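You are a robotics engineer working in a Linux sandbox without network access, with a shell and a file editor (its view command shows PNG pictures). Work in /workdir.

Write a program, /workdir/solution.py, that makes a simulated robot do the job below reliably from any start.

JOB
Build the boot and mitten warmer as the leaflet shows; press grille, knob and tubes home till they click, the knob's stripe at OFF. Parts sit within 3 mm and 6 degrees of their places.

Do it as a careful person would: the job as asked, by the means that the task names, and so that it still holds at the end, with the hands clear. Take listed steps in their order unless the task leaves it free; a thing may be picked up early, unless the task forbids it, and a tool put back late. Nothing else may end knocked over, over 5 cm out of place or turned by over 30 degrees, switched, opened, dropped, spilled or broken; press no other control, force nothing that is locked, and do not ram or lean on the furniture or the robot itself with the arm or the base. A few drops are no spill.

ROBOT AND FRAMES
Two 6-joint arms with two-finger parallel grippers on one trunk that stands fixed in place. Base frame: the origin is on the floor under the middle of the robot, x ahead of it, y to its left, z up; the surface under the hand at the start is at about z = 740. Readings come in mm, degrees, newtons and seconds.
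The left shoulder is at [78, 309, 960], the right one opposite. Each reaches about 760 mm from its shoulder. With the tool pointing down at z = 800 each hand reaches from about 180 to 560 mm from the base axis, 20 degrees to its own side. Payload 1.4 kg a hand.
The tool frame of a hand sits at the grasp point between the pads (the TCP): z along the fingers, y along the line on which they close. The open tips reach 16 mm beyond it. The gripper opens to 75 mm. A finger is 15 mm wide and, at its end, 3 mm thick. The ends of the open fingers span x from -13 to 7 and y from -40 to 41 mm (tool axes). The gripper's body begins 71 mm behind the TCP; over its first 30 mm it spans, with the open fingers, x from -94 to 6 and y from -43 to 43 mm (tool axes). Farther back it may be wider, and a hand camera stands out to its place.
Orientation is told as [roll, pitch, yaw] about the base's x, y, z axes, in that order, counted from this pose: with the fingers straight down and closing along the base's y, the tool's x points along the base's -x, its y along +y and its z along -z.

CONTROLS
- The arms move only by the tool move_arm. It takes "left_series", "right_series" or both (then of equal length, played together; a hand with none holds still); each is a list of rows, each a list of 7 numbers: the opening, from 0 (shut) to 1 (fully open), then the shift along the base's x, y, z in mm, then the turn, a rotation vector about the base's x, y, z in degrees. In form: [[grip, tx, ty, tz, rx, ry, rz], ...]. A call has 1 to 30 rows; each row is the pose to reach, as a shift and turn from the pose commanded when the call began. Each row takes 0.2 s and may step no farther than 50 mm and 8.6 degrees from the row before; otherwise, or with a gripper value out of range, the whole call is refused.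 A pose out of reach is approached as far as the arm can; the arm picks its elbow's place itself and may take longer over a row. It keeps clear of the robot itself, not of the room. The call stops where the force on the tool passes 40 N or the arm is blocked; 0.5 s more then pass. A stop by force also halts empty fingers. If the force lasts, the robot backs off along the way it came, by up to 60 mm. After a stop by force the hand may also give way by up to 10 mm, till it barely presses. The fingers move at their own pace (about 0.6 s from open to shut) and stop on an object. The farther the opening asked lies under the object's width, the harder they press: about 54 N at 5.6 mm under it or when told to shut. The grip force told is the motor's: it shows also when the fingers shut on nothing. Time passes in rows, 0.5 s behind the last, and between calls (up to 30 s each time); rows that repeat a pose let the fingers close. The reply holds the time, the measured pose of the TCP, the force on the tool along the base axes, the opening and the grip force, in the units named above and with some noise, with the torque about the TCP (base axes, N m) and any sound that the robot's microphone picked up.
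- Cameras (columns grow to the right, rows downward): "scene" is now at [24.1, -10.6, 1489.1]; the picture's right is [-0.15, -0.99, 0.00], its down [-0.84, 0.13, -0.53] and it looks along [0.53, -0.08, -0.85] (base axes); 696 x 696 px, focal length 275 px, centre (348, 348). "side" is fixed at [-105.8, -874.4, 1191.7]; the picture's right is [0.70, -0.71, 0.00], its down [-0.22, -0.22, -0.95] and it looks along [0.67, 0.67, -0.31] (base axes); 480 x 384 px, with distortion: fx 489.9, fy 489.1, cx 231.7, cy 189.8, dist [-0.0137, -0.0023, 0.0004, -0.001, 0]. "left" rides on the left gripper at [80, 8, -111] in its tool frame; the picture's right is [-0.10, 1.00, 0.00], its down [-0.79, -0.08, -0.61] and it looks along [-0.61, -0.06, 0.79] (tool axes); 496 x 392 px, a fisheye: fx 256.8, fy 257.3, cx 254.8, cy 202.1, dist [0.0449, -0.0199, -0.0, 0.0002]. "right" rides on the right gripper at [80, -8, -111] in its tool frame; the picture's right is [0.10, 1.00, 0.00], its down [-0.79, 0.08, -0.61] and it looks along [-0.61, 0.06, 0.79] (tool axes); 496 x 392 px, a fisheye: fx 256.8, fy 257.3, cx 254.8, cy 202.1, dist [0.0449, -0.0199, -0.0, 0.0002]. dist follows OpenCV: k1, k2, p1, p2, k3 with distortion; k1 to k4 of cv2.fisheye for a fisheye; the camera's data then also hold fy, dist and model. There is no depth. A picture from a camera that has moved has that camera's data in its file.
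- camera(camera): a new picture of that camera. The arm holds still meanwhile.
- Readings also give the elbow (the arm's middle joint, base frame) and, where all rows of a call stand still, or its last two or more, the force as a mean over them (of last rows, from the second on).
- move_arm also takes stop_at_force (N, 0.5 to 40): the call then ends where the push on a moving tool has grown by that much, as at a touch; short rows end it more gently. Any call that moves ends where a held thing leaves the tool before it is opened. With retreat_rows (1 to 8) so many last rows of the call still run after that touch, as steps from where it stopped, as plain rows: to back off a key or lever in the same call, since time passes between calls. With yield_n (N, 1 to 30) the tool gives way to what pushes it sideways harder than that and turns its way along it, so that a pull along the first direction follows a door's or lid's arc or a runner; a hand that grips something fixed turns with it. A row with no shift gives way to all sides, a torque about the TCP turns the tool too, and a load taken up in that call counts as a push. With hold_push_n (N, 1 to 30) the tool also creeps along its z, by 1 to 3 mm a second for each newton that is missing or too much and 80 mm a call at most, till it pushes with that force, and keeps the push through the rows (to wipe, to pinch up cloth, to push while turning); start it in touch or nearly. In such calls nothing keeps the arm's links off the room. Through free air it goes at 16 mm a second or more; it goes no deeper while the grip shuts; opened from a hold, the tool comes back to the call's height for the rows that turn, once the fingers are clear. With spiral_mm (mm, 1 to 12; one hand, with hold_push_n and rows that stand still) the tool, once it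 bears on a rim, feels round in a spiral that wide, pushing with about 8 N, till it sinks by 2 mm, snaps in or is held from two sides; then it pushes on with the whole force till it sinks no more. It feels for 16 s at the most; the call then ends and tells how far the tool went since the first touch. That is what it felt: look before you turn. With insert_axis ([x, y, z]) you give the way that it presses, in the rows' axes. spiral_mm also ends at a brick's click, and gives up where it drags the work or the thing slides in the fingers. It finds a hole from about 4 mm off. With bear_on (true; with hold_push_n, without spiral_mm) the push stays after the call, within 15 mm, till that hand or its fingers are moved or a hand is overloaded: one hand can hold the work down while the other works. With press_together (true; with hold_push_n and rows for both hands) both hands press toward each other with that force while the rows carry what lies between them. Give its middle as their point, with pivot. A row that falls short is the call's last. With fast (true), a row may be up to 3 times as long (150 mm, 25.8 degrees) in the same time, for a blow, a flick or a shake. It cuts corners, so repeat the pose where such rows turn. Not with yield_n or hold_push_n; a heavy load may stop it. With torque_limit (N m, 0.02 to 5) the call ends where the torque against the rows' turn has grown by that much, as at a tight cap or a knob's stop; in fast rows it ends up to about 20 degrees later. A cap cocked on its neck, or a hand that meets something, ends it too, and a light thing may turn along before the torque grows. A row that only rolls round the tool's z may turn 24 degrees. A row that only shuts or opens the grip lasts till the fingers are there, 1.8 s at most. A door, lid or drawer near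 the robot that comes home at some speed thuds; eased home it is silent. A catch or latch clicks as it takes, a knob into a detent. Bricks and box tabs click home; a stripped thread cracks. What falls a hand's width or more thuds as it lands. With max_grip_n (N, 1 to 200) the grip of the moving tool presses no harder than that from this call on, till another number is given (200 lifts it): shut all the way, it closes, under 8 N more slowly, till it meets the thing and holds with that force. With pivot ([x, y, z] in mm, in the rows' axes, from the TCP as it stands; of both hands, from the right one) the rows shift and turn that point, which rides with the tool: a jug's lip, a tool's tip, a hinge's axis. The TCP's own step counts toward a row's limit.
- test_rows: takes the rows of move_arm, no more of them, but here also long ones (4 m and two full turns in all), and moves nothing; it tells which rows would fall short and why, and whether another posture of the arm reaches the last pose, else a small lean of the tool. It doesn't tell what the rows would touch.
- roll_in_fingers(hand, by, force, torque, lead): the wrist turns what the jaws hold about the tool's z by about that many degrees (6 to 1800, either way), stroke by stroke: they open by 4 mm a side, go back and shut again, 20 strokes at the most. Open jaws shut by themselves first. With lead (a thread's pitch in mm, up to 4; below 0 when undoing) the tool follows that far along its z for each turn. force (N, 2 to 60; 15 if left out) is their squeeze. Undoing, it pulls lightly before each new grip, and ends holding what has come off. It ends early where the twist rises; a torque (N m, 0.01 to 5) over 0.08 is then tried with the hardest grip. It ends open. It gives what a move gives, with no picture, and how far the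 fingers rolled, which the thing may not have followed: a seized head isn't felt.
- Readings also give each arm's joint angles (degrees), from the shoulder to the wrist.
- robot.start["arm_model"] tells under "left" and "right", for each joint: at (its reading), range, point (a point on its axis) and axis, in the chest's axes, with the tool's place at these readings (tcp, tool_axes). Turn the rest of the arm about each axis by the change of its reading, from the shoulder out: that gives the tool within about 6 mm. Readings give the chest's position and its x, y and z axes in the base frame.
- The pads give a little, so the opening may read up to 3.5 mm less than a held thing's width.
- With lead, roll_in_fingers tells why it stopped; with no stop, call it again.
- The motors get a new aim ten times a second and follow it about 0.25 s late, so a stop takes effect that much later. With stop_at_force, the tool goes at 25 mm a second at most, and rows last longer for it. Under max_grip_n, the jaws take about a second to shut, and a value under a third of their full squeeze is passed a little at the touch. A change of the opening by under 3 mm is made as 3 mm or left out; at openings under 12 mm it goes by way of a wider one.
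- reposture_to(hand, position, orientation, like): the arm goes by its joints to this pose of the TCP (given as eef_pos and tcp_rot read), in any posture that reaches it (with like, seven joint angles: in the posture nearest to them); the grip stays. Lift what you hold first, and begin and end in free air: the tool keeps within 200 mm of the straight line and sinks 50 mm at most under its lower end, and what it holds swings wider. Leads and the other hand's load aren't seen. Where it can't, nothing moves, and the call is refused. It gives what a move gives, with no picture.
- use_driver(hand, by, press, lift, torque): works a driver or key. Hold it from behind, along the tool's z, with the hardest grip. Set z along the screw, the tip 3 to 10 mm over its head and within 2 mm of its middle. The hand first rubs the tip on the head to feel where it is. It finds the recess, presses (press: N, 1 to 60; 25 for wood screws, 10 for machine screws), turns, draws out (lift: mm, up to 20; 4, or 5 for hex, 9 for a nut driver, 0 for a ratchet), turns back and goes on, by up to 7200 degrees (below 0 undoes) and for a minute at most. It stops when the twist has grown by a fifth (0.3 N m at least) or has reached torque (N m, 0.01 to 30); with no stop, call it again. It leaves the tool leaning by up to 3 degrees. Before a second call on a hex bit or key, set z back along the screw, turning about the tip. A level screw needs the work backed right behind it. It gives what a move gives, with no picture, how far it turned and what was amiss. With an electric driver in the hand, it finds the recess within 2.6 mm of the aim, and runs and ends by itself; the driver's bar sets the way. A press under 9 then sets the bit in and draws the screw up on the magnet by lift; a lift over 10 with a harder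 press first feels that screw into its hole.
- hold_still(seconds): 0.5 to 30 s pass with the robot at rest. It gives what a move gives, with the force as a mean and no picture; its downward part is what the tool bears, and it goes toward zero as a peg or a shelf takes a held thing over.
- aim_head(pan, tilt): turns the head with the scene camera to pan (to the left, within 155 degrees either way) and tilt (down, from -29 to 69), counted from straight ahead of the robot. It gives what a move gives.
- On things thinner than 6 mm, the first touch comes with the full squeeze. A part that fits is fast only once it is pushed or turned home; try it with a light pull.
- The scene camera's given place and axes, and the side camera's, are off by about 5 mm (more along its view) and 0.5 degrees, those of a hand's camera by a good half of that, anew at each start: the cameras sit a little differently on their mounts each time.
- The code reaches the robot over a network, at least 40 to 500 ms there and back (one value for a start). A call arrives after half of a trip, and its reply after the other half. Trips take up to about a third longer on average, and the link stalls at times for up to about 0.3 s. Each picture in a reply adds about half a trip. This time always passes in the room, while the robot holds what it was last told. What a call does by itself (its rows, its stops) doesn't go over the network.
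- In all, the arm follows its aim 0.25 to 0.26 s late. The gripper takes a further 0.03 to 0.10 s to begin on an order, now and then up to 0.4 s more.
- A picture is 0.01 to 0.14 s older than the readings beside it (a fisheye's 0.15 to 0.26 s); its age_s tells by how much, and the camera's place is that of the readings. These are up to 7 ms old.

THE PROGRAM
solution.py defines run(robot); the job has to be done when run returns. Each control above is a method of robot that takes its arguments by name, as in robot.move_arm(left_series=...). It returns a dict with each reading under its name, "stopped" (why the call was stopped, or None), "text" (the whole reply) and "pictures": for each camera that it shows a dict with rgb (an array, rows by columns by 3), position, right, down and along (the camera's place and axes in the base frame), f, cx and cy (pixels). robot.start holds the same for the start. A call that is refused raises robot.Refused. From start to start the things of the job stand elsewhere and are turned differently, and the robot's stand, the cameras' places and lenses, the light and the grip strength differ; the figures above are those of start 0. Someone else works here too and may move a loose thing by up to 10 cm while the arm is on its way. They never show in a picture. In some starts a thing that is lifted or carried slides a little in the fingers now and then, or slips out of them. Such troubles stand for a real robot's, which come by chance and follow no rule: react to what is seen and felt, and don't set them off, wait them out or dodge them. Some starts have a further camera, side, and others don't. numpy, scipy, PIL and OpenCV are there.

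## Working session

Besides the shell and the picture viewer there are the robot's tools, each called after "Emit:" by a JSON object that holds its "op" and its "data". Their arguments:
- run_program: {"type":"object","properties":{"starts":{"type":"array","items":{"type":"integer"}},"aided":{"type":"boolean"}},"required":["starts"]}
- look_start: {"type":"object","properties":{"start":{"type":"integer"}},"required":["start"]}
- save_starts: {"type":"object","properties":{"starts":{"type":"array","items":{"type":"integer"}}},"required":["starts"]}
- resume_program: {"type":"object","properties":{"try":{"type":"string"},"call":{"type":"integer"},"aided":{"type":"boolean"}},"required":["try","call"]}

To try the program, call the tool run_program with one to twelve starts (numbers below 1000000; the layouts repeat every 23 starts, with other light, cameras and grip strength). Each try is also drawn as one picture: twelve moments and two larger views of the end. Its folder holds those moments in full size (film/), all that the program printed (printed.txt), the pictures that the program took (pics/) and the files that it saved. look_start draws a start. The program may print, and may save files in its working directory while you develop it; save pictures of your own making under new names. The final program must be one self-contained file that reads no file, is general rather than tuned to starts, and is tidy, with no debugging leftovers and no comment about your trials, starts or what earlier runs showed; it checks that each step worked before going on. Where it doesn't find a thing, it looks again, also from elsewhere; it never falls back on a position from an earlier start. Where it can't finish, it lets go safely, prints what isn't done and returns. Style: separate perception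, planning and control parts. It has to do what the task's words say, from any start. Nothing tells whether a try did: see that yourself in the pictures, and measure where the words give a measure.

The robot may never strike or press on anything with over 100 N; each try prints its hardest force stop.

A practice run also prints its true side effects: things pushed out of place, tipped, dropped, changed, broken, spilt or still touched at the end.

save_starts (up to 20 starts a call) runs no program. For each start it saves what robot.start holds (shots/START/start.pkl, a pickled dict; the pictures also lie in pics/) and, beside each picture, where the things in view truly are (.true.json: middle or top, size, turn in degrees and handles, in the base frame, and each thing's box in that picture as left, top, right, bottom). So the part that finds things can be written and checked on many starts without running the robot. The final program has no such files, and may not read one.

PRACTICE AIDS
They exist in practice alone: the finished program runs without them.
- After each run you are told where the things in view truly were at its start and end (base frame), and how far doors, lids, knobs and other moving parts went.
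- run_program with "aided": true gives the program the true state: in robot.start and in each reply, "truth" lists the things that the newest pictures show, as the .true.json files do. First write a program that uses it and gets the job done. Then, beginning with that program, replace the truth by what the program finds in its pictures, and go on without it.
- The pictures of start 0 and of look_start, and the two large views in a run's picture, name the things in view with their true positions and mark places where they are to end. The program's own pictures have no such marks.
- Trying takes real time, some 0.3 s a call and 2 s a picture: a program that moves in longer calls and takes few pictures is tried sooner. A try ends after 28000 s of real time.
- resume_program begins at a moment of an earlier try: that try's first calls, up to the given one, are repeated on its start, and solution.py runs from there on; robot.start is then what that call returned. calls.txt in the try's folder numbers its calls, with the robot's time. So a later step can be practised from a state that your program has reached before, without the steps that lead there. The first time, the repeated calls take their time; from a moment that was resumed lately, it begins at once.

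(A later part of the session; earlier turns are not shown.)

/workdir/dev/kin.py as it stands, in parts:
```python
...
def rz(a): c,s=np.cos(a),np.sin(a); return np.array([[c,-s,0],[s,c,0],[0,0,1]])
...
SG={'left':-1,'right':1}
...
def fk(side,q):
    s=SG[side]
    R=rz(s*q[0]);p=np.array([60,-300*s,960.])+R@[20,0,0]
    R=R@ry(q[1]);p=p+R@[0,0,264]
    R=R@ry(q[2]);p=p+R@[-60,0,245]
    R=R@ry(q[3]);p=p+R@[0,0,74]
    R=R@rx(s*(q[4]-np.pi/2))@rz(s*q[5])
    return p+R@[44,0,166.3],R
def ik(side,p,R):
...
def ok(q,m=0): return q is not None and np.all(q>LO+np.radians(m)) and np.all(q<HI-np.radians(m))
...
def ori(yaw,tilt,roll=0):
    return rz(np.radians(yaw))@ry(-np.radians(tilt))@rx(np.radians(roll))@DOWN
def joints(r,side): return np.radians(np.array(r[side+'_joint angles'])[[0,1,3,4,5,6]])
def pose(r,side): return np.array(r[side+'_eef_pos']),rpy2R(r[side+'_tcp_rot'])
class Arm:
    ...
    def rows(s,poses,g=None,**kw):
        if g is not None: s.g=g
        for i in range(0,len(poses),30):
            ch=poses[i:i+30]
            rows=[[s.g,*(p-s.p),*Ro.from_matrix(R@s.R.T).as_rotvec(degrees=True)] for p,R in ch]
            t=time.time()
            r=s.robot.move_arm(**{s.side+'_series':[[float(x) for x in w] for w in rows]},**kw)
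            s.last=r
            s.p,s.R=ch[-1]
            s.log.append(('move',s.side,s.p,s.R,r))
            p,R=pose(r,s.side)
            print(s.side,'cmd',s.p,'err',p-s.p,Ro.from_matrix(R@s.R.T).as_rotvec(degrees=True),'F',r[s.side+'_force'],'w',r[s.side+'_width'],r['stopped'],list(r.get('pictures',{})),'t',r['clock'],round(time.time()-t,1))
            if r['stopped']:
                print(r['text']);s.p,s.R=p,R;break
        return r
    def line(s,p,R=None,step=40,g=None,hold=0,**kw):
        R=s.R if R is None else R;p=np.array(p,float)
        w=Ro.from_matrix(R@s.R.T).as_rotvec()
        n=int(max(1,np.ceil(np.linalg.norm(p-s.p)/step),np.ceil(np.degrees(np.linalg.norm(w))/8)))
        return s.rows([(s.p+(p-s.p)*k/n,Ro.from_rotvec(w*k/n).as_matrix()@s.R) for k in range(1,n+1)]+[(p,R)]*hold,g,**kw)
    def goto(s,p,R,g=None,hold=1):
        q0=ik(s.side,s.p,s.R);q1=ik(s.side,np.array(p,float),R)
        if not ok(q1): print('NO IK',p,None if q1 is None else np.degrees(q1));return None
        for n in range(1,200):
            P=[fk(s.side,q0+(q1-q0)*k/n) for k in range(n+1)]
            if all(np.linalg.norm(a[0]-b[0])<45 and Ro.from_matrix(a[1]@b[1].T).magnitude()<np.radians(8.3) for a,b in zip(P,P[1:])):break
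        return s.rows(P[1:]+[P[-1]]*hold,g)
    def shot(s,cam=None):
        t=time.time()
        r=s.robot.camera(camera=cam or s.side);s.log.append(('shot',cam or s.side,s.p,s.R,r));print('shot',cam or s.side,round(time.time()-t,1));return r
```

View /workdir/view/a.png

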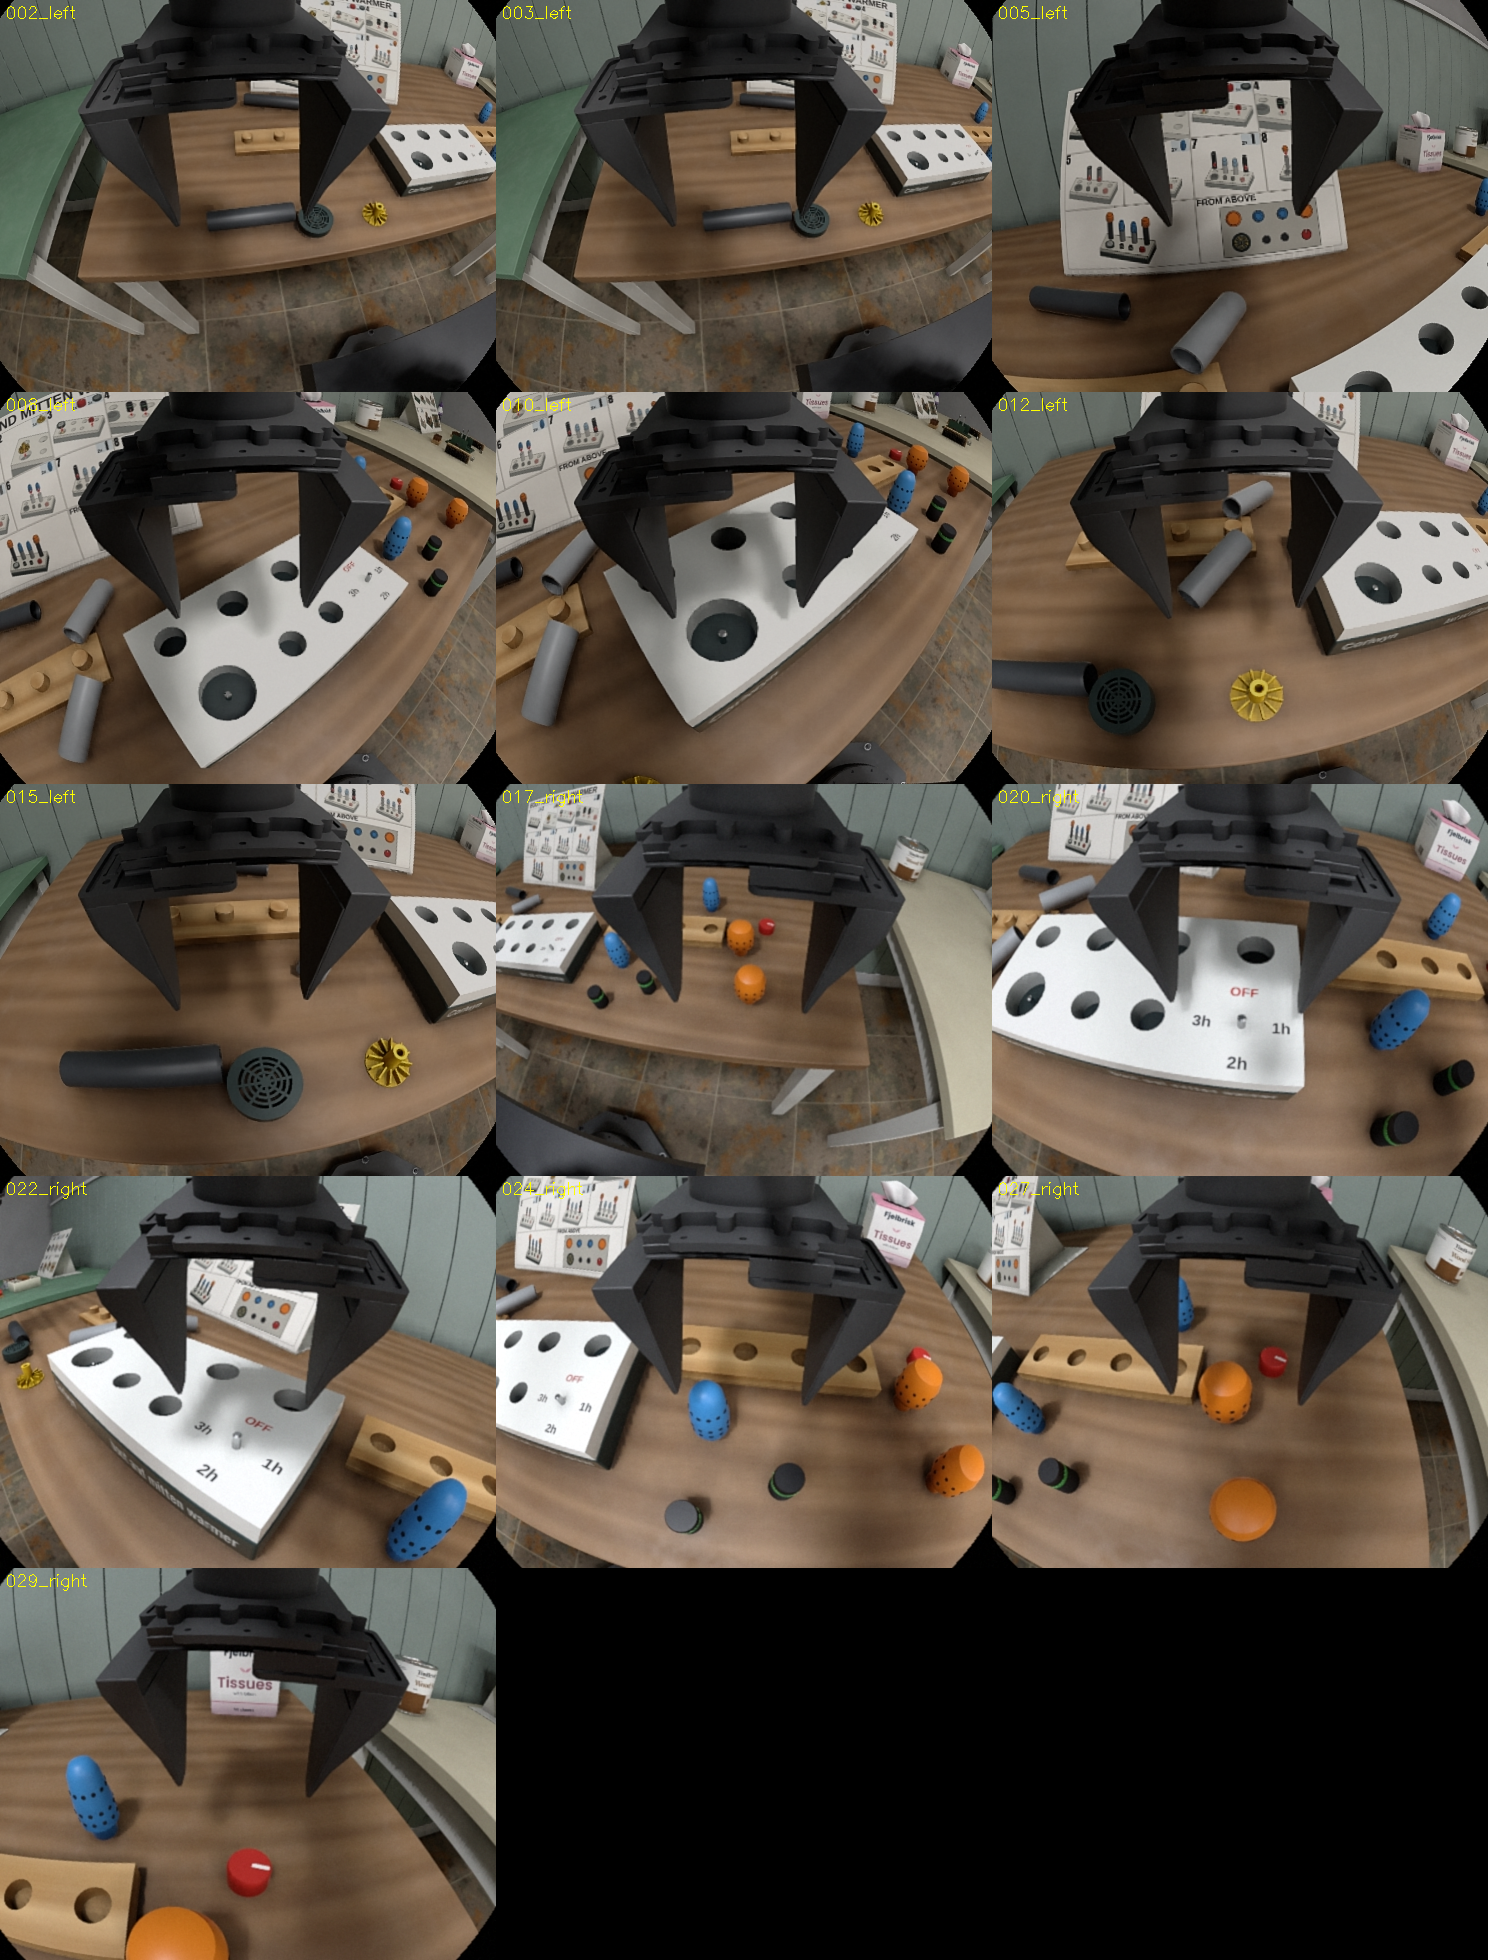

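```bash
cd /workdir; cat > dev/crop.py <<'EOF'
import sys,cv2,numpy as np
# usage: crop.py out cols size (file cx cy half)...   coordinates in the upright picture
out,cols,size=sys.argv[1],int(sys.argv[2]),int(sys.argv[3]);a=sys.argv[4:];ims=[]
for k in range(0,len(a),4):
    f=a[k];cx,cy,h=map(int,a[k+1:k+4]);im=cv2.imread(f)
    if '_left' in f or '_right' in f: im=im[::-1,::-1]
    im=cv2.copyMakeBorder(im,h,h,h,h,0)[cy:cy+2*h,cx:cx+2*h]
    ims.append(cv2.resize(im,(size,size),interpolation=cv2.INTER_CUBIC))
while len(ims)%cols: ims.append(ims[0]*0)
cv2.imwrite(out,np.vstack([np.hstack(ims[i:i+cols]) for i in range(0,len(ims),cols)]))
EOF
P=runs/003_start21/pics; python3 dev/crop.py view/a.png 4 380 $P/010_left.png 226 238 45 $P/012_left.png 264 304 35 $P/015_left.png 392 278 35 $P/015_left.png 264 300 45 $P/020_right.png 250 238 20 $P/022_right.png 237 265 20 $P/029_right.png 92 232 50 $P/029_right.png 250 302 35 $P/024_right.png 420 210 40 $P/020_right.png 450 300 50 $P/005_left.png 215 335 50 $P/012_left.png 360 230 55
```

```text
(no output)
```

View /workdir/view/a.png

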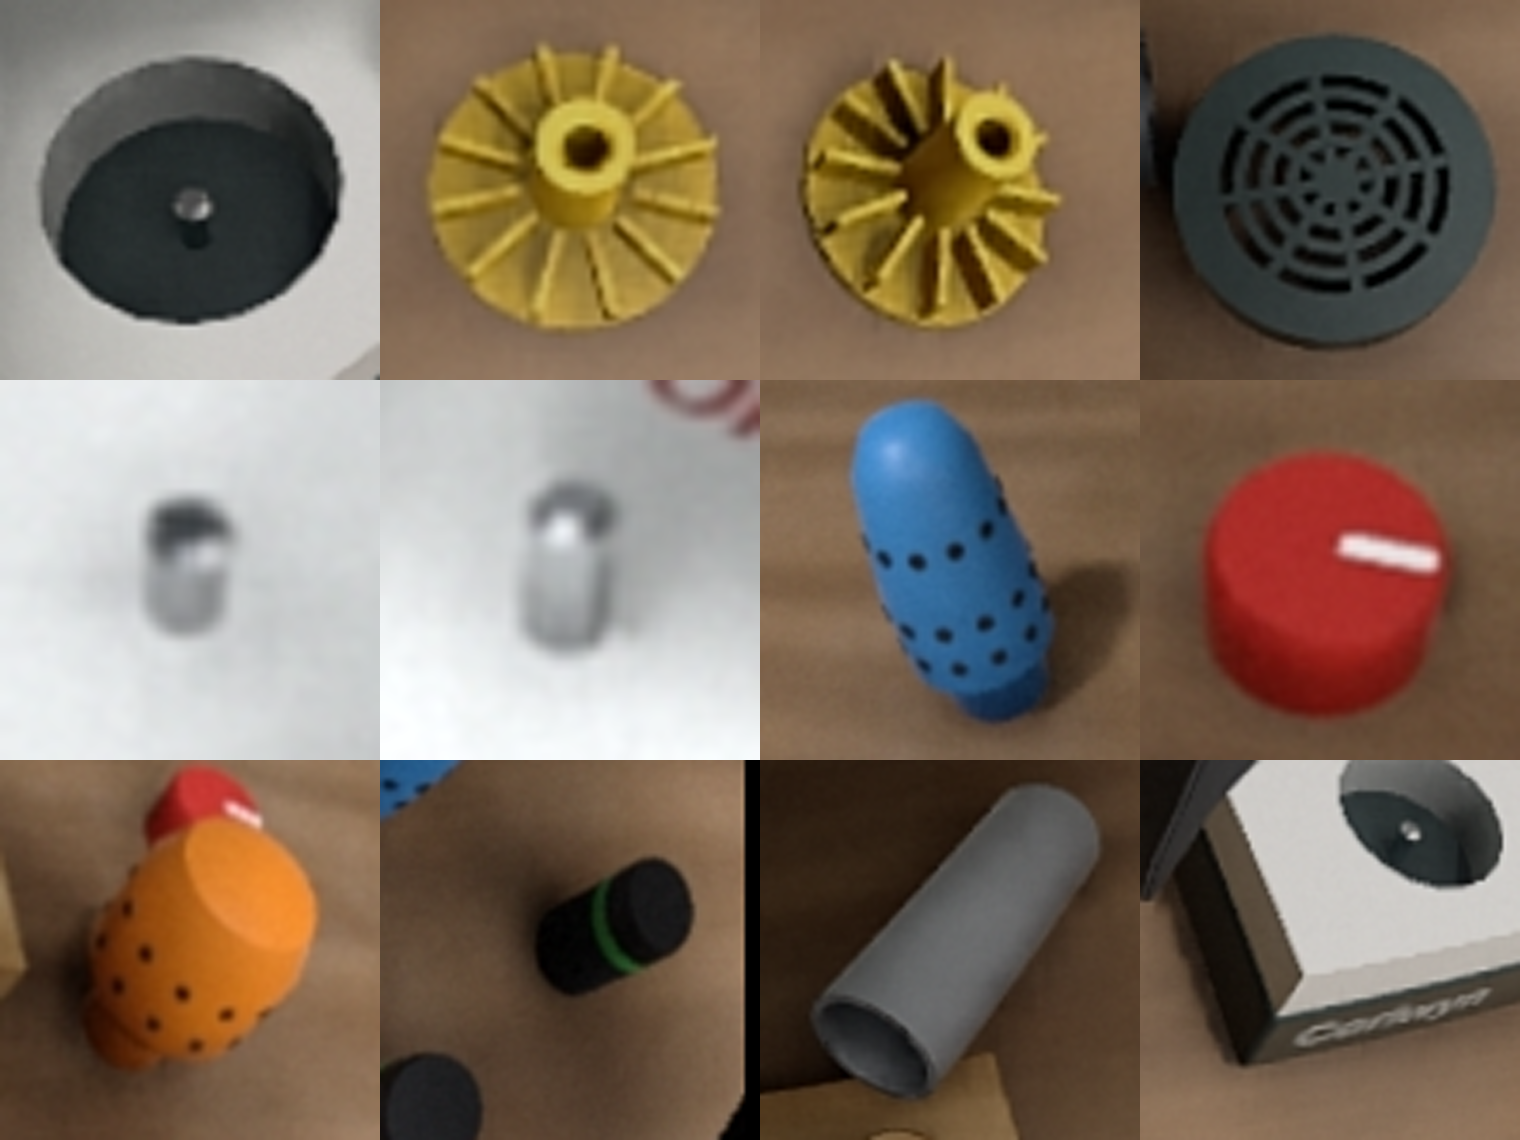

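```bash
cd /workdir; cat > solution.py <<'EOF'
import sys; sys.path.insert(0,'/workdir/dev')
from kin import *
def run(robot):
    log=[('start',None,None,None,robot.start)]
    A={s:Arm(robot,s,log) for s in SG}
    b=[t for t in robot.start['truth'] if t['name']=='blower base'][0];c=np.array(b['centre'])
    rng=np.random.default_rng(1)
    for side in SG:
        A[side].goto([250,-430*SG[side],980],ori(0,0))
    A['left'].shot('scene')
    for side in SG:
        a=A[side];n=0;qp=None
        while n<26:
            R=ori(rng.uniform(-180,180),rng.uniform(-50,45),rng.uniform(-20,20) if n%2 else 0)
            p=np.array([c[0]+rng.uniform(-220,150),c[1]+rng.uniform(-300,300),rng.uniform(880,980)])
            q=ik(side,p,R)
            if not ok(q,4) or q[2]<np.radians(28): continue
            cam=p+R@[80,0,-111];ax=R@[-.45,0,.89]
            if cam[2]<900: continue
            d=np.array([c[0],c[1],792])-cam
            if d@ax/np.linalg.norm(d)<np.cos(np.radians(28)) or np.linalg.norm(d)>330 or d[2]/np.linalg.norm(d)>-0.5: continue
            q0=ik(side,a.p,a.R)
            P=[fk(side,q0+(q-q0)*k/20) for k in range(21)]
            if min(min(x[0][2],(x[0]+x[1]@[80,0,-111])[2]-20) for x in P)<860: continue
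            if n and np.abs(q-q0).max()>np.radians(110): continue
            a.goto(p,R);a.shot();n+=1
            if n%9==0: a.shot('scene');a.shot('side')
        a.goto([250,-430*SG[side],980],ori(0,0))
    pickle.dump(log,open('log.pkl','wb'))
EOF
sed -i "s/            print(s.side,'cmd'/            if VERB: print(s.side,'cmd'/; s/;print('shot',cam or s.side,round(time.time()-t,1))//; s/^DOWN=/VERB=False\nDOWN=/" dev/kin.py
```

```text
(no output)
```

Emit:
{"op": "run_program", "data": {"starts": [21,8], "aided": true}}

```text
start 21: the program ran to its end; ended at 178 s after 117 calls; force stops 0; side effects: none; picture: runs/004_start21/film.png
truly, at the start (base frame, mm): blower base middle [468.0, 27.0, 773.0], turned -89.0 degrees; fan impeller middle [366.0, 245.0, 753.0], turned 126.0 degrees; charcoal cartridge middle [408.0, -286.0, 760.0], turned 120.0 degrees; charcoal cartridge middle [368.0, -208.0, 760.0], turned 153.0 degrees; boot nozzle middle [511.0, -431.0, 774.0], turned 22.0 degrees; mitten nozzle middle [458.0, -214.0, 779.0], turned 103.0 degrees; mitten nozzle middle [633.0, -355.0, 779.0], turned 157.0 degrees; boot nozzle middle [411.0, -456.0, 774.0], turned -68.0 degrees; long air tube middle [385.0, 457.0, 756.0], turned -180.0 degrees; short air tube middle [498.0, 268.0, 762.0], turned 48.0 degrees; short air tube middle [627.0, 210.0, 762.0], turned -132.0 degrees; long air tube middle [709.0, 363.0, 756.0], turned -17.0 degrees; fan grille middle [366.0, 358.0, 750.0], turned 93.0 degrees; timer knob middle [578.0, -476.0, 749.0], turned 158.0 degrees; nozzle rack middle [550.0, -270.0, 749.0], turned -90.0 degrees; tube board middle [569.0, 341.0, 753.0], turned -93.0 degrees
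truly, at the end (base frame, mm): blower base middle [468.0, 27.0, 773.0], turned -89.0 degrees; fan impeller middle [366.0, 245.0, 753.0], turned 126.0 degrees; charcoal cartridge middle [408.0, -286.0, 760.0], turned 120.0 degrees; charcoal cartridge middle [368.0, -208.0, 760.0], turned 153.0 degrees; boot nozzle middle [511.0, -431.0, 774.0], turned 22.0 degrees; mitten nozzle middle [458.0, -214.0, 779.0], turned 103.0 degrees; mitten nozzle middle [633.0, -355.0, 779.0], turned 157.0 degrees; boot nozzle middle [411.0, -456.0, 774.0], turned -68.0 degrees; long air tube middle [385.0, 457.0, 756.0], turned -180.0 degrees; short air tube middle [498.0, 268.0, 762.0], turned 48.0 degrees; short air tube middle [627.0, 210.0, 762.0], turned -132.0 degrees; long air tube middle [709.0, 363.0, 756.0], turned -17.0 degrees; fan grille middle [366.0, 358.0, 750.0], turned 93.0 degrees; timer knob middle [578.0, -476.0, 749.0], turned 158.0 degrees; tube board middle [569.0, 341.0, 753.0], turned -93.0 degrees; nozzle rack middle [550.0, -270.0, 749.0], turned -90.0 degrees

start 8: the program ran to its end; ended at 174 s after 117 calls; force stops 0; side effects: none; picture: runs/004_start8/film.png
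truly, at the start (base frame, mm): blower base middle [452.0, 88.0, 773.0], turned -90.0 degrees; fan impeller middle [608.0, 94.0, 753.0], turned -100.0 degrees; charcoal cartridge middle [432.0, -323.0, 760.0], turned 108.0 degrees; charcoal cartridge middle [422.0, -239.0, 760.0], turned 42.0 degrees; boot nozzle middle [313.0, -284.0, 774.0], turned 102.0 degrees; mitten nozzle middle [596.0, 21.0, 779.0], turned 140.0 degrees; mitten nozzle middle [308.0, -62.0, 779.0], turned -169.0 degrees; boot nozzle middle [378.0, -105.0, 774.0], turned 102.0 degrees; long air tube middle [591.0, 527.0, 768.0], turned 99.0 degrees; short air tube middle [387.0, 408.0, 756.0], turned -54.0 degrees; short air tube middle [429.0, 347.0, 756.0], turned -21.0 degrees; long air tube middle [615.0, 470.0, 764.0], turned 102.0 degrees; fan grille middle [303.0, 410.0, 750.0], turned -157.0 degrees; timer knob middle [334.0, 8.0, 749.0], turned -79.0 degrees; nozzle rack middle [500.0, -220.0, 749.0], turned -90.0 degrees; tube board middle [544.0, 455.0, 753.0], turned -102.0 degrees
truly, at the end (base frame, mm): blower base middle [452.0, 88.0, 773.0], turned -90.0 degrees; fan impeller middle [608.0, 94.0, 753.0], turned -100.0 degrees; charcoal cartridge middle [432.0, -323.0, 760.0], turned 108.0 degrees; charcoal cartridge middle [422.0, -239.0, 760.0], turned 42.0 degrees; boot nozzle middle [313.0, -284.0, 774.0], turned 102.0 degrees; mitten nozzle middle [596.0, 21.0, 779.0], turned 140.0 degrees; mitten nozzle middle [308.0, -62.0, 779.0], turned -169.0 degrees; boot nozzle middle [378.0, -105.0, 774.0], turned 102.0 degrees; long air tube middle [591.0, 527.0, 768.0], turned 99.0 degrees; short air tube middle [387.0, 408.0, 756.0], turned -54.0 degrees; short air tube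 middle [429.0, 347.0, 756.0], turned -21.0 degrees; long air tube middle [615.0, 470.0, 764.0], turned 102.0 degrees; fan grille middle [303.0, 410.0, 750.0], turned -157.0 degrees; timer knob middle [334.0, 8.0, 749.0], turned -79.0 degrees; tube board middle [544.0, 455.0, 753.0], turned -102.0 degrees; nozzle rack middle [500.0, -220.0, 749.0], turned -90.0 degrees
```

```bash
ls /workdir/runs
```

```text
003_start21
004_start21
004_start8
```

```bash
cd /workdir; cat > dev/vis.py <<'EOF'
import numpy as np, cv2
from kin import *
def camT(c): return np.array(c['position'],float),np.array([c['right'],c['down'],c['along']],float).T
def proj(c,X):
    x,y,z=X[...,0],X[...,1],X[...,2];fy=c.get('fy',c['f'])
    if c.get('model')=='fisheye':
        r=np.hypot(x,y)+1e-9;t=np.arctan2(r,z);k=c['dist'];t2=t*t
        s=t*(1+t2*(k[0]+t2*(k[1]+t2*(k[2]+t2*k[3]))))/r
    elif c.get('model')=='radial':
        r2=(x*x+y*y)/z/z;k=c['dist'];s=(1+k[0]*r2+k[1]*r2*r2)/z
    else: s=1/z
    return np.stack([c['cx']+c['f']*x*s,c['cy']+fy*y*s],-1)
def rays(c,uv):
    uv=np.asarray(uv,float);x=(uv[...,0]-c['cx'])/c['f'];y=(uv[...,1]-c['cy'])/c.get('fy',c['f'])
    if c.get('model')=='fisheye':
        td=np.hypot(x,y)+1e-12;t=td.copy();k=c['dist']
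        for _ in range(8): t2=t*t;t=td/(1+t2*(k[0]+t2*(k[1]+t2*(k[2]+t2*k[3]))))
        return np.stack([x/td*np.sin(t),y/td*np.sin(t),np.cos(t)],-1)
    d=np.stack([x,y,np.ones_like(x)],-1);return d/np.linalg.norm(d,axis=-1,keepdims=True)
def samp(im,uv):
    sh=uv.shape[:-1];m=uv.reshape(-1,1,2).astype(np.float32)
    out=np.concatenate([cv2.remap(im,m[i:i+30000],None,cv2.INTER_LINEAR,borderMode=cv2.BORDER_REPLICATE) for i in range(0,len(m),30000)])
    return out.reshape(sh+im.shape[2:])
def loadlog(f):
    log=pickle.load(open(f,'rb'));last=None;out=[]
    for kind,side,p,R,r in log:
        if kind in('move','start'): prev=last;last=r
        else: out.append((side,r['pictures'][side],last,prev))
    return out
EOF
cat > t4.py <<'EOF'
import sys; sys.path.insert(0,'dev')
from vis import *
L=loadlog('runs/004_start21/log.pkl');c=L[0][1];p,R=camT(c)
g=np.mgrid[-90:90:0.25,-170:170:0.25];Rb=rz(np.radians(-89))
X=np.stack([g[1],-g[0],np.full_like(g[0],792)],-1)@Rb.T+[468,27,0]
im=samp(c['rgb'],proj(c,(X-p)@R)).copy()
for x in range(-150,151,50): cv2.line(im,(int((x+170)*4),0),(int((x+170)*4),720),(255,0,0),1)
for y in range(-75,76,25): cv2.line(im,(0,int((y+90)*4)),(1360,int((y+90)*4)),(255,0,0),1)
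cv2.imwrite('view/a.png',im[...,::-1])
EOF
python3 t4.py
```

```text
(no output)
```

View /workdir/view/a.png

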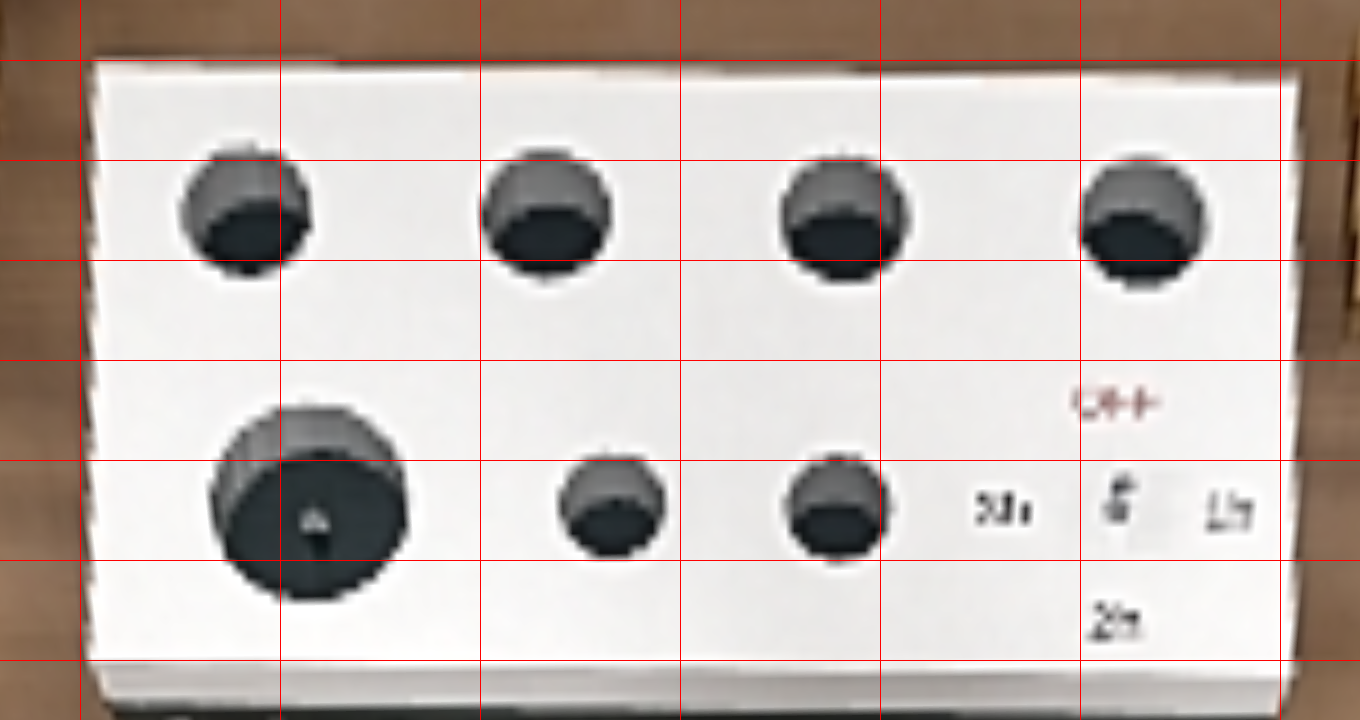

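```bash
cd /workdir; cat > dev/basefit.py <<'EOF'
from vis import *
from scipy.optimize import least_squares
GEO0=np.array([-112,38,16.5,-37,38,16.5,37,38,16.5,112,38,16.5,-95,-35,25,-19,-36,13.5,37,-36,13.5,150,75.])
def model(geo):
    P=[];T=[]
    for x,y,r in geo[:21].reshape(7,3):
        a=np.arange(48)*2*np.pi/48
        P.append(np.c_[x+r*np.cos(a),y+r*np.sin(a),0*a]);T.append(np.c_[-np.cos(a),-np.sin(a),0*a])
    hx,hy=geo[21:23]
    for s in(-1,1):
        t=np.linspace(-.97,.97,50);P.append(np.c_[t*hx,0*t+s*hy,0*t]);T.append(np.c_[0*t,0*t+s,0*t])
        t=np.linspace(-.95,.95,25);P.append(np.c_[0*t+s*hx,t*hy,0*t]);T.append(np.c_[0*t+s,0*t,0*t])
    return np.vstack(P),np.vstack(T)
def pn(c,P,N,R,t):
    uv=proj(c,P@R.T+t);T=np.cross(N,[0,0,1.])
    d=proj(c,(P+.1*T)@R.T+t)-uv;n=np.c_[d[:,1],-d[:,0]];n/=np.linalg.norm(n,axis=1)[:,None]+1e-12
    n*=np.sign(((proj(c,(P+.1*N)@R.T+t)-uv)*n).sum(1))[:,None]
    return uv,n
def edges(gray,uv,n,K,mask):
    s=np.arange(-K-1.5,K+1.6,.5);pr=samp(gray,uv[:,None]+s[None,:,None]*n[:,None])
    d=(pr[:,:-2]-pr[:,2:]);s=s[1:-1]
    w=d*np.exp(-.5*(s/K)**2)
    k=np.clip(w[:,2:-2].argmax(1)+2,2,len(s)-3);i=np.arange(len(k))
    a,b,cc=d[i,k-2],d[i,k],d[i,k+2]
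    off=s[k]+np.clip((a-cc)/(2*(a-2*b+cc)-1e-9),-1,1)
    e=uv+off[:,None]*n
    good=(b>8)&(samp(mask,e)<.01)&(samp(mask,uv)<.01)
    return e,good
def fit(c,R,t,geo,mask,pivot,coarse=True):
    P,N=model(geo);rgb=c['rgb'].astype(np.float32);gray=cv2.GaussianBlur(rgb.mean(2),(0,0),.6)
    if coarse:
        g=cv2.GaussianBlur(rgb.min(2),(0,0),2.);best=None
        Pi,Po=(P-3*N)[::2],(P+3*N)[::2];m=1-mask
        for span,st in((6,1.5),(1.5,.5)):
            a=np.radians(np.arange(-span,span+.01,st));W=np.stack(np.meshgrid(a,a,a),-1).reshape(-1,3)
            Q=Ro.from_rotvec(W).as_matrix()
            ui=proj(c,np.einsum('kij,nj->kni',Q,Pi@R.T+t-pivot)+pivot);uo=proj(c,np.einsum('kij,nj->kni',Q,Po@R.T+t-pivot)+pivot)
            sc=(np.clip(samp(g,ui)-samp(g,uo),-40,40)*samp(m,ui)*samp(m,uo)).sum(1);k=sc.argmax()
            R=Q[k]@R;t=Q[k]@(t-pivot)+pivot
    for K in(7,5,3,2,2):
        uv,n=pn(c,P,N,R,t);e,good=edges(gray,uv,n,K,mask)
        def res(x): return ((proj(c,P[good]@(Ro.from_rotvec(x[:3]).as_matrix()@R).T+t+x[3:])-e[good])*n[good]).sum(1)
        o=least_squares(res,np.zeros(6),loss='cauchy',f_scale=K/6,x_scale=[.01]*3+[1]*3)
        R=Ro.from_rotvec(o.x[:3]).as_matrix()@R;t=t+o.x[3:]
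    return R,t,e,n,good,o.fun
EOF
cat > t5.py <<'EOF'
import sys; sys.path.insert(0,'dev')
from basefit import *
out=[];vis=[]
for run,(bx,by,yaw) in(('004_start21',(468,27,-89)),('004_start8',(452,88,-90))):
    L=loadlog(f'runs/{run}/log.pkl');Rb=rz(np.radians(yaw));tb=np.array([bx,by,792.])
    for side in SG:
        S=[x for x in L if x[0]==side]
        mx=np.percentile(np.array([x[1]['rgb'].min(2) for x in S]),96,axis=0)
        mask=cv2.dilate(cv2.morphologyEx((mx<85).astype(np.uint8),cv2.MORPH_OPEN,np.ones((3,3))),np.ones((7,7))).astype(np.float32)
        mask[:2]=mask[-2:]=1;mask[:,:2]=mask[:,-2:]=1
        mask[300:,100:400]=1
        for _,c,last,prev in S:
            p,Rc=camT(c);tp,tR=pose(last,side)
            R,t,e,n,good,res=fit(c,Rc.T@Rb,Rc.T@(tb-p),GEO0,mask,Rc.T@(tp-p))
            out.append(dict(run=run,side=side,c=c,last=last,prev=prev,R=R,t=t,e=e,n=n,good=good,res=res,Rb=Rb,tb=tb,mask=mask))
            im=c['rgb'].copy();im[mask>0]//=2
            for u,v in proj(c,model(GEO0)[0]@R.T+t):
                if 0<=u<495 and 0<=v<391: im[int(round(v)),int(round(u))]=(255,0,0)
            vis.append(im)
        print(run,side,[(int(o['good'].sum()),round(float(np.median(abs(o['res']))),2)) for o in out[-26:]])
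pickle.dump(out,open('cal.pkl','wb'))
cv2.imwrite('view/a.png',np.vstack([np.hstack(vis[k:k+30:10]) for k in (0,35,70)])[...,::-1])
EOF
time python3 t5.py
```

```text
004_start21 left [(453, 0.15), (446, 0.19), (278, 0.22), (435, 0.17), (384, 0.25), (411, 0.31), (444, 0.26), (403, 0.26), (429, 0.19), (296, 0.2), (353, 0.15), (463, 0.16), (483, 0.19), (346, 0.17), (448, 0.18), (451, 0.26), (349, 0.27), (377, 0.15), (450, 0.18), (486, 0.16), (426, 0.22), (339, 0.16), (485, 0.18), (462, 0.16), (419, 0.25), (466, 0.17)]
004_start21 right [(389, 0.38), (362, 0.29), (441, 0.23), (436, 0.32), (432, 0.19), (472, 0.25), (413, 0.24), (473, 0.23), (388, 0.27), (405, 0.26), (405, 0.29), (293, 0.21), (358, 0.26), (367, 0.33), (476, 0.22), (369, 0.26), (342, 0.31), (316, 0.27), (431, 0.31), (413, 0.26), (350, 0.2), (305, 0.26), (486, 0.29), (453, 0.24), (348, 0.24), (441, 0.23)]
004_start8 left [(459, 0.2), (458, 0.25), (300, 0.31), (450, 0.21), (483, 0.25), (431, 0.19), (437, 0.24), (432, 0.19), (469, 0.29), (297, 0.17), (313, 0.23), (319, 0.17), (409, 0.22), (273, 0.18), (335, 0.19), (348, 0.23), (396, 0.25), (458, 0.26), (430, 0.26), (443, 0.26), (454, 0.24), (346, 0.3), (475, 0.21), (390, 0.16), (449, 0.21), (338, 0.14)]
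004_start8 right [(400, 0.19), (346, 0.16), (427, 0.27), (483, 0.24), (433, 0.22), (321, 0.23), (434, 0.21), (479, 0.23), (455, 0.26), (435, 0.27), (368, 0.29), (463, 0.23), (477, 0.22), (393, 0.2), (486, 0.23), (370, 0.21), (473, 0.22), (458, 0.27), (354, 0.24), (311, 0.21), (356, 0.24), (452, 0.25), (415, 0.21), (426, 0.19), (452, 0.19), (423, 0.25)]
real	0m8.946s
user	0m8.537s
sys	0m0.587s
```

View /workdir/view/a.png

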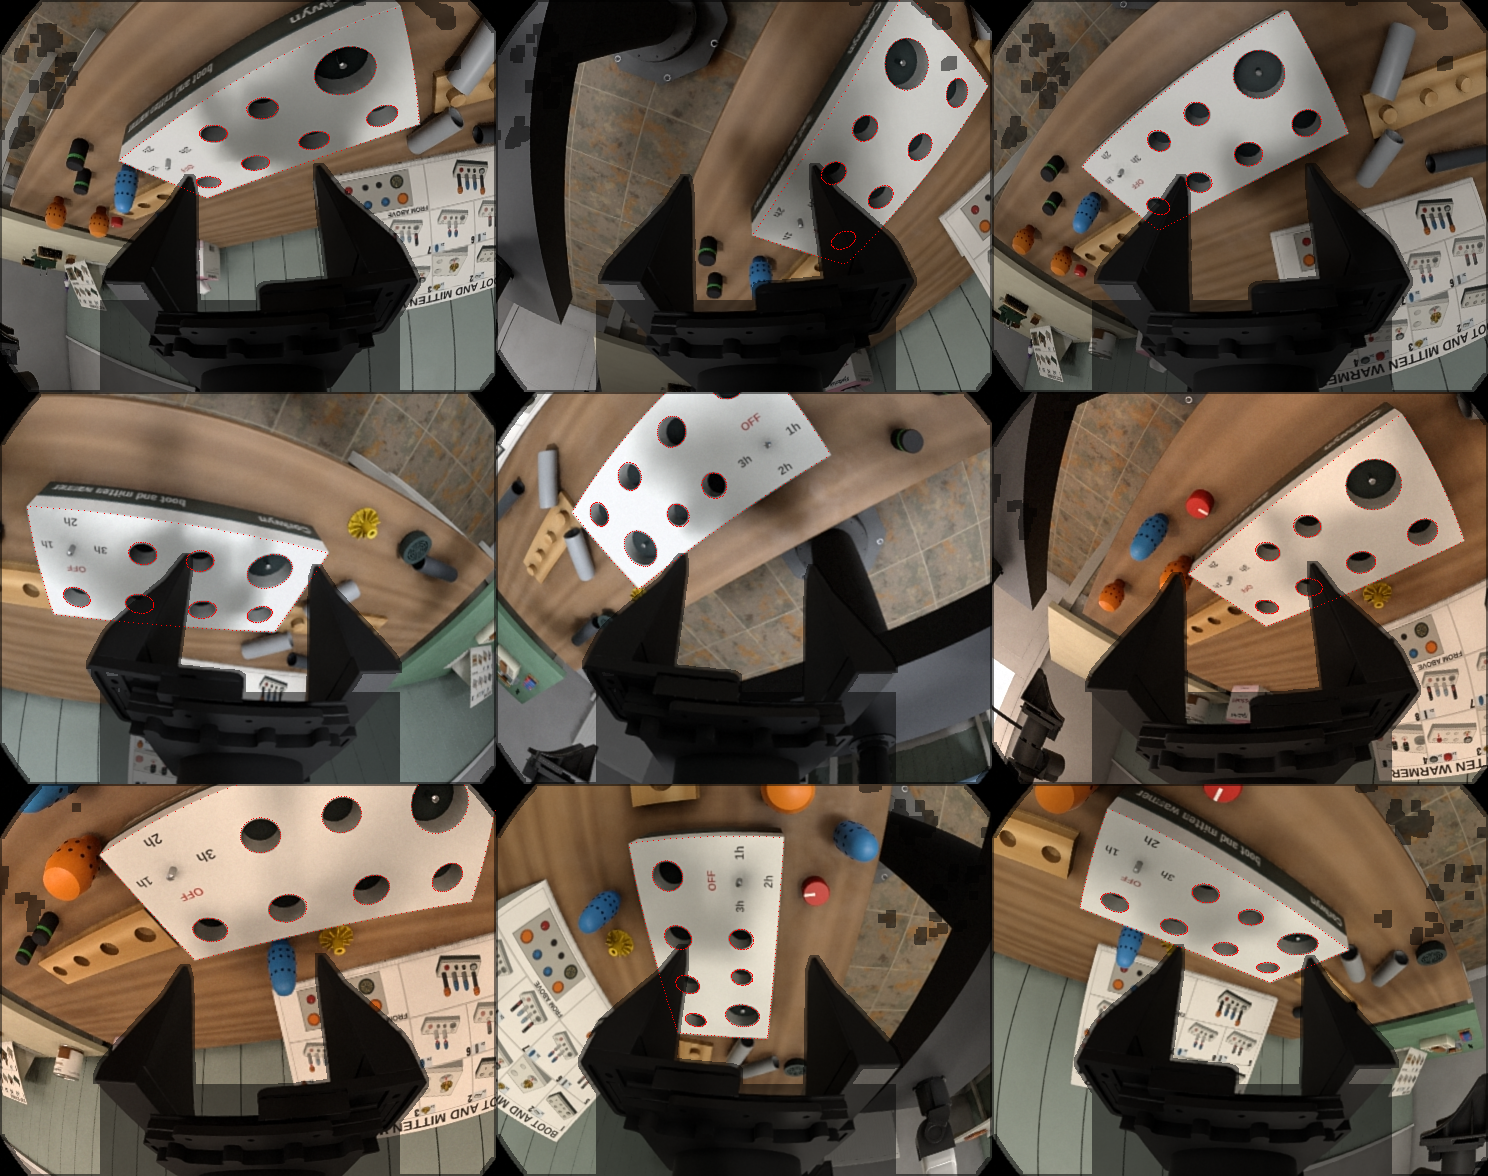

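```bash
cd /workdir; cat > t6.py <<'EOF'
import sys; sys.path.insert(0,'dev')
from basefit import *
D=pickle.load(open('cal.pkl','rb'))
geo=GEO0.copy()
for it in range(4):
    # Schur-complement update of geometry + edge bias
    H=np.zeros((24,24));b=np.zeros(24)
    for o in D:
        c=o['c'];g=o['good'];e=o['e'][g];n=o['n'][g]
        def res(x):
            P=model(geo+x[6:29])[0][g];return ((proj(c,P@(Ro.from_rotvec(x[:3]).as_matrix()@o['R']).T+o['t']+x[3:6])-e)*n).sum(1)+x[29]
        r=res(np.zeros(30));J=np.array([(res(np.eye(30)[k]*1e-4)-r)/1e-4 for k in range(30)]).T
        w=1/(1+(r/.4)**2);A=J.T@(J*w[:,None]);v=J.T@(r*w)
        K=A[6:,:6]@np.linalg.inv(A[:6,:6]);H+=A[6:,6:]-K@A[:6,6:];b+=v[6:]-K@v[:6]
    H[21,21]+=1e8
    dx=-np.linalg.solve(H+1e-6*np.eye(24),b);geo+=dx[:23];print(geo,dx[23])
    for o in D:
        o['R'],o['t'],o['e'],o['n'],o['good'],o['res']=fit(o['c'],o['R'],o['t'],geo,o['mask'],None,False)
print(np.median([np.median(abs(o['res'])) for o in D]))
pickle.dump(D,open('cal2.pkl','wb'))
for o in D[:26:2]+D[78::2]:
    side=o['side'];p,Rc=camT(o['c']);tp,tR=pose(o['last'],side)
    Rt=o['Rb']@o['R'].T;pt=o['tb']-Rt@o['t']
    Q=Rt@Rc.T
    print(side,np.degrees(joints(o['last'],side)).round(0),'rot',Ro.from_matrix(Q).as_rotvec(degrees=True),'tcp',pt+Q@(tp-p)-tp,'camtool',tR.T@(p-tp))
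EOF
time python3 t6.py
```

```text
[-111.84   38.34   16.42  -37.22   38.32   16.41   37.29   38.3    16.36  111.85   38.27   16.37  -95.65  -34.26   25.    -20.02  -34.38   13.45   36.37  -34.4    13.43  150.     74.49] 0.1807602760986252
[-111.84   38.38   16.41  -37.27   38.36   16.4    37.29   38.34   16.37  111.82   38.3    16.36  -95.75  -34.17   25.01  -20.16  -34.2    13.47   36.27  -34.22   13.46  150.     74.44] 0.17671850169677897
[-111.84   38.39   16.41  -37.28   38.37   16.4    37.28   38.35   16.37  111.81   38.31   16.36  -95.76  -34.15   25.01  -20.18  -34.16   13.48   36.25  -34.19   13.46  150.     74.43] 0.17610659968080594
[-111.84   38.39   16.41  -37.28   38.37   16.4    37.28   38.35   16.37  111.81   38.31   16.36  -95.77  -34.15   25.01  -20.18  -34.15   13.48   36.25  -34.18   13.47  150.     74.43] 0.17682046649923783
0.1805718984754718
left [ 36.  19. 106.  26.  94.   7.] rot [-0.07 -2.25 -0.49] tcp [-7.37 -1.36  2.44] camtool [  80.2     9.5  -113.01]
left [25. 48. 58. 78. 56. 83.] rot [ 0.03 -2.53 -0.82] tcp [-4.88 -4.52  0.85] camtool [  79.51    9.05 -113.21]
left [29. 39. 59. 60. 86. -9.] rot [ 0.06 -2.29 -0.66] tcp [-5.58 -1.59  2.26] camtool [  79.95    8.86 -113.23]
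left [  49.   31.   85.   62.  105. -102.] rot [-0.65 -1.85 -0.74] tcp [-1.31 -7.78  4.06] camtool [  81.28    6.55 -112.62]
left [ 20.  30.  75.  49.  79. -20.] rot [ 0.35 -2.47 -0.57] tcp [-5.13  0.41  2.98] camtool [  80.6     8.87 -113.48]
left [49. 46. 59. 78. 91. -8.] rot [-0.78 -2.16 -0.7 ] tcp [-2.47 -4.04 -0.79] camtool [  81.51    8.96 -112.72]
left [ 20.   8. 105.  39.  94.   6.] rot [ 0.39 -2.32 -0.4 ] tcp [-7.73  0.03  3.76] camtool [  79.97    9.11 -112.82]
left [ 50.  37.  76.  43. 108.  34.] rot [-0.27 -1.78 -0.59] tcp [-9.04 -5.56  0.14] camtool [  80.16    9.49 -113.66]
left [29. 48. 57. 77. 90. 11.] rot [-0.13 -2.32 -0.91] tcp [-4.01 -2.96  0.14] camtool [  80.72    9.11 -112.97]
left [ 55.  25.  97.  55. 113. -97.] rot [-0.73 -1.68 -0.62] tcp [-2.84 -7.74  4.23] camtool [  81.32    6.33 -112.45]
left [27. 48. 46. 82. 90.  2.] rot [-0.04 -2.3  -0.84] tcp [-3.95 -2.63  1.35] camtool [  80.79    9.17 -112.7 ]
left [23. 29. 73. 67. 92. 13.] rot [ 0.1  -2.26 -0.57] tcp [-5.42 -1.32  2.41] camtool [  80.      9.45 -112.82]
left [  2.  21. 108.  52.  45.  87.] rot [ 0.48 -2.77 -0.87] tcp [-5.67  0.56  1.65] camtool [  79.86    7.77 -113.49]
right [55. 51. 47. 78. 92. 26.] rot [ 1.7  -1.56  3.06] tcp [-8.06  8.42 -0.66] camtool [  79.39   -8.74 -111.99]
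right [ 42.  47.  50.  80.  88. -40.] rot [ 2.03 -2.43  3.04] tcp [-4.96  6.57 -0.98] camtool [  79.54   -7.86 -112.41]
right [18. 37. 91. 50. 48. 93.] rot [ 1.59 -4.61  2.42] tcp [-5.46  0.29  2.92] camtool [  80.19   -7.85 -111.71]
right [ 56.  43.  50.  59. 108.  29.] rot [ 0.05 -1.94  2.85] tcp [-12.2    8.71   1.94] camtool [  79.41   -7.94 -111.77]
right [  60.   48.   46.   75.  117. -111.] rot [ 1.15 -0.66  2.78] tcp [-9.91  8.7   0.34] camtool [  80.13   -8.04 -111.77]
right [  60.   55.   54.   58.  134. -108.] rot [ 0.17 -0.06  2.27] tcp [-9.73  7.32 -0.76] camtool [  80.85   -8.1  -111.61]
right [52. 27. 90. 38. 99. 19.] rot [ 0.57 -2.26  2.79] tcp [-8.84  6.09  2.93] camtool [  79.51   -8.09 -111.82]
right [  68.   25.  102.   40.  124. -112.] rot [ 0.63 -0.32  2.62] tcp [-11.22   8.87   1.13] camtool [  80.67   -8.09 -111.82]
right [  52.   27.   88.   59.  110. -109.] rot [ 1.48 -0.91  2.79] tcp [-7.77  8.66  1.61] camtool [  80.76   -8.1  -111.88]
right [44. 43. 64. 66. 96. 35.] rot [ 1.11 -1.93  3.16] tcp [-7.62  8.23  0.48] camtool [  79.55   -7.91 -112.02]
right [30. 56. 43. 81. 84. 86.] rot [ 1.42 -2.38  3.2 ] tcp [-5.75  7.22  1.75] camtool [  79.33   -7.72 -112.25]
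right [ 12.  27. 103.  43.  50. 101.] rot [ 0.93 -4.88  2.55] tcp [-6.48  0.26  4.01] camtool [  80.24   -7.6  -112.01]
right [40. 24. 81. 43. 86. -6.] rot [ 0.42 -3.37  2.8 ] tcp [-8.46  4.62  4.77] camtool [  79.63   -8.   -111.67]
real	0m11.677s
user	0m11.781s
sys	0m0.088s
```

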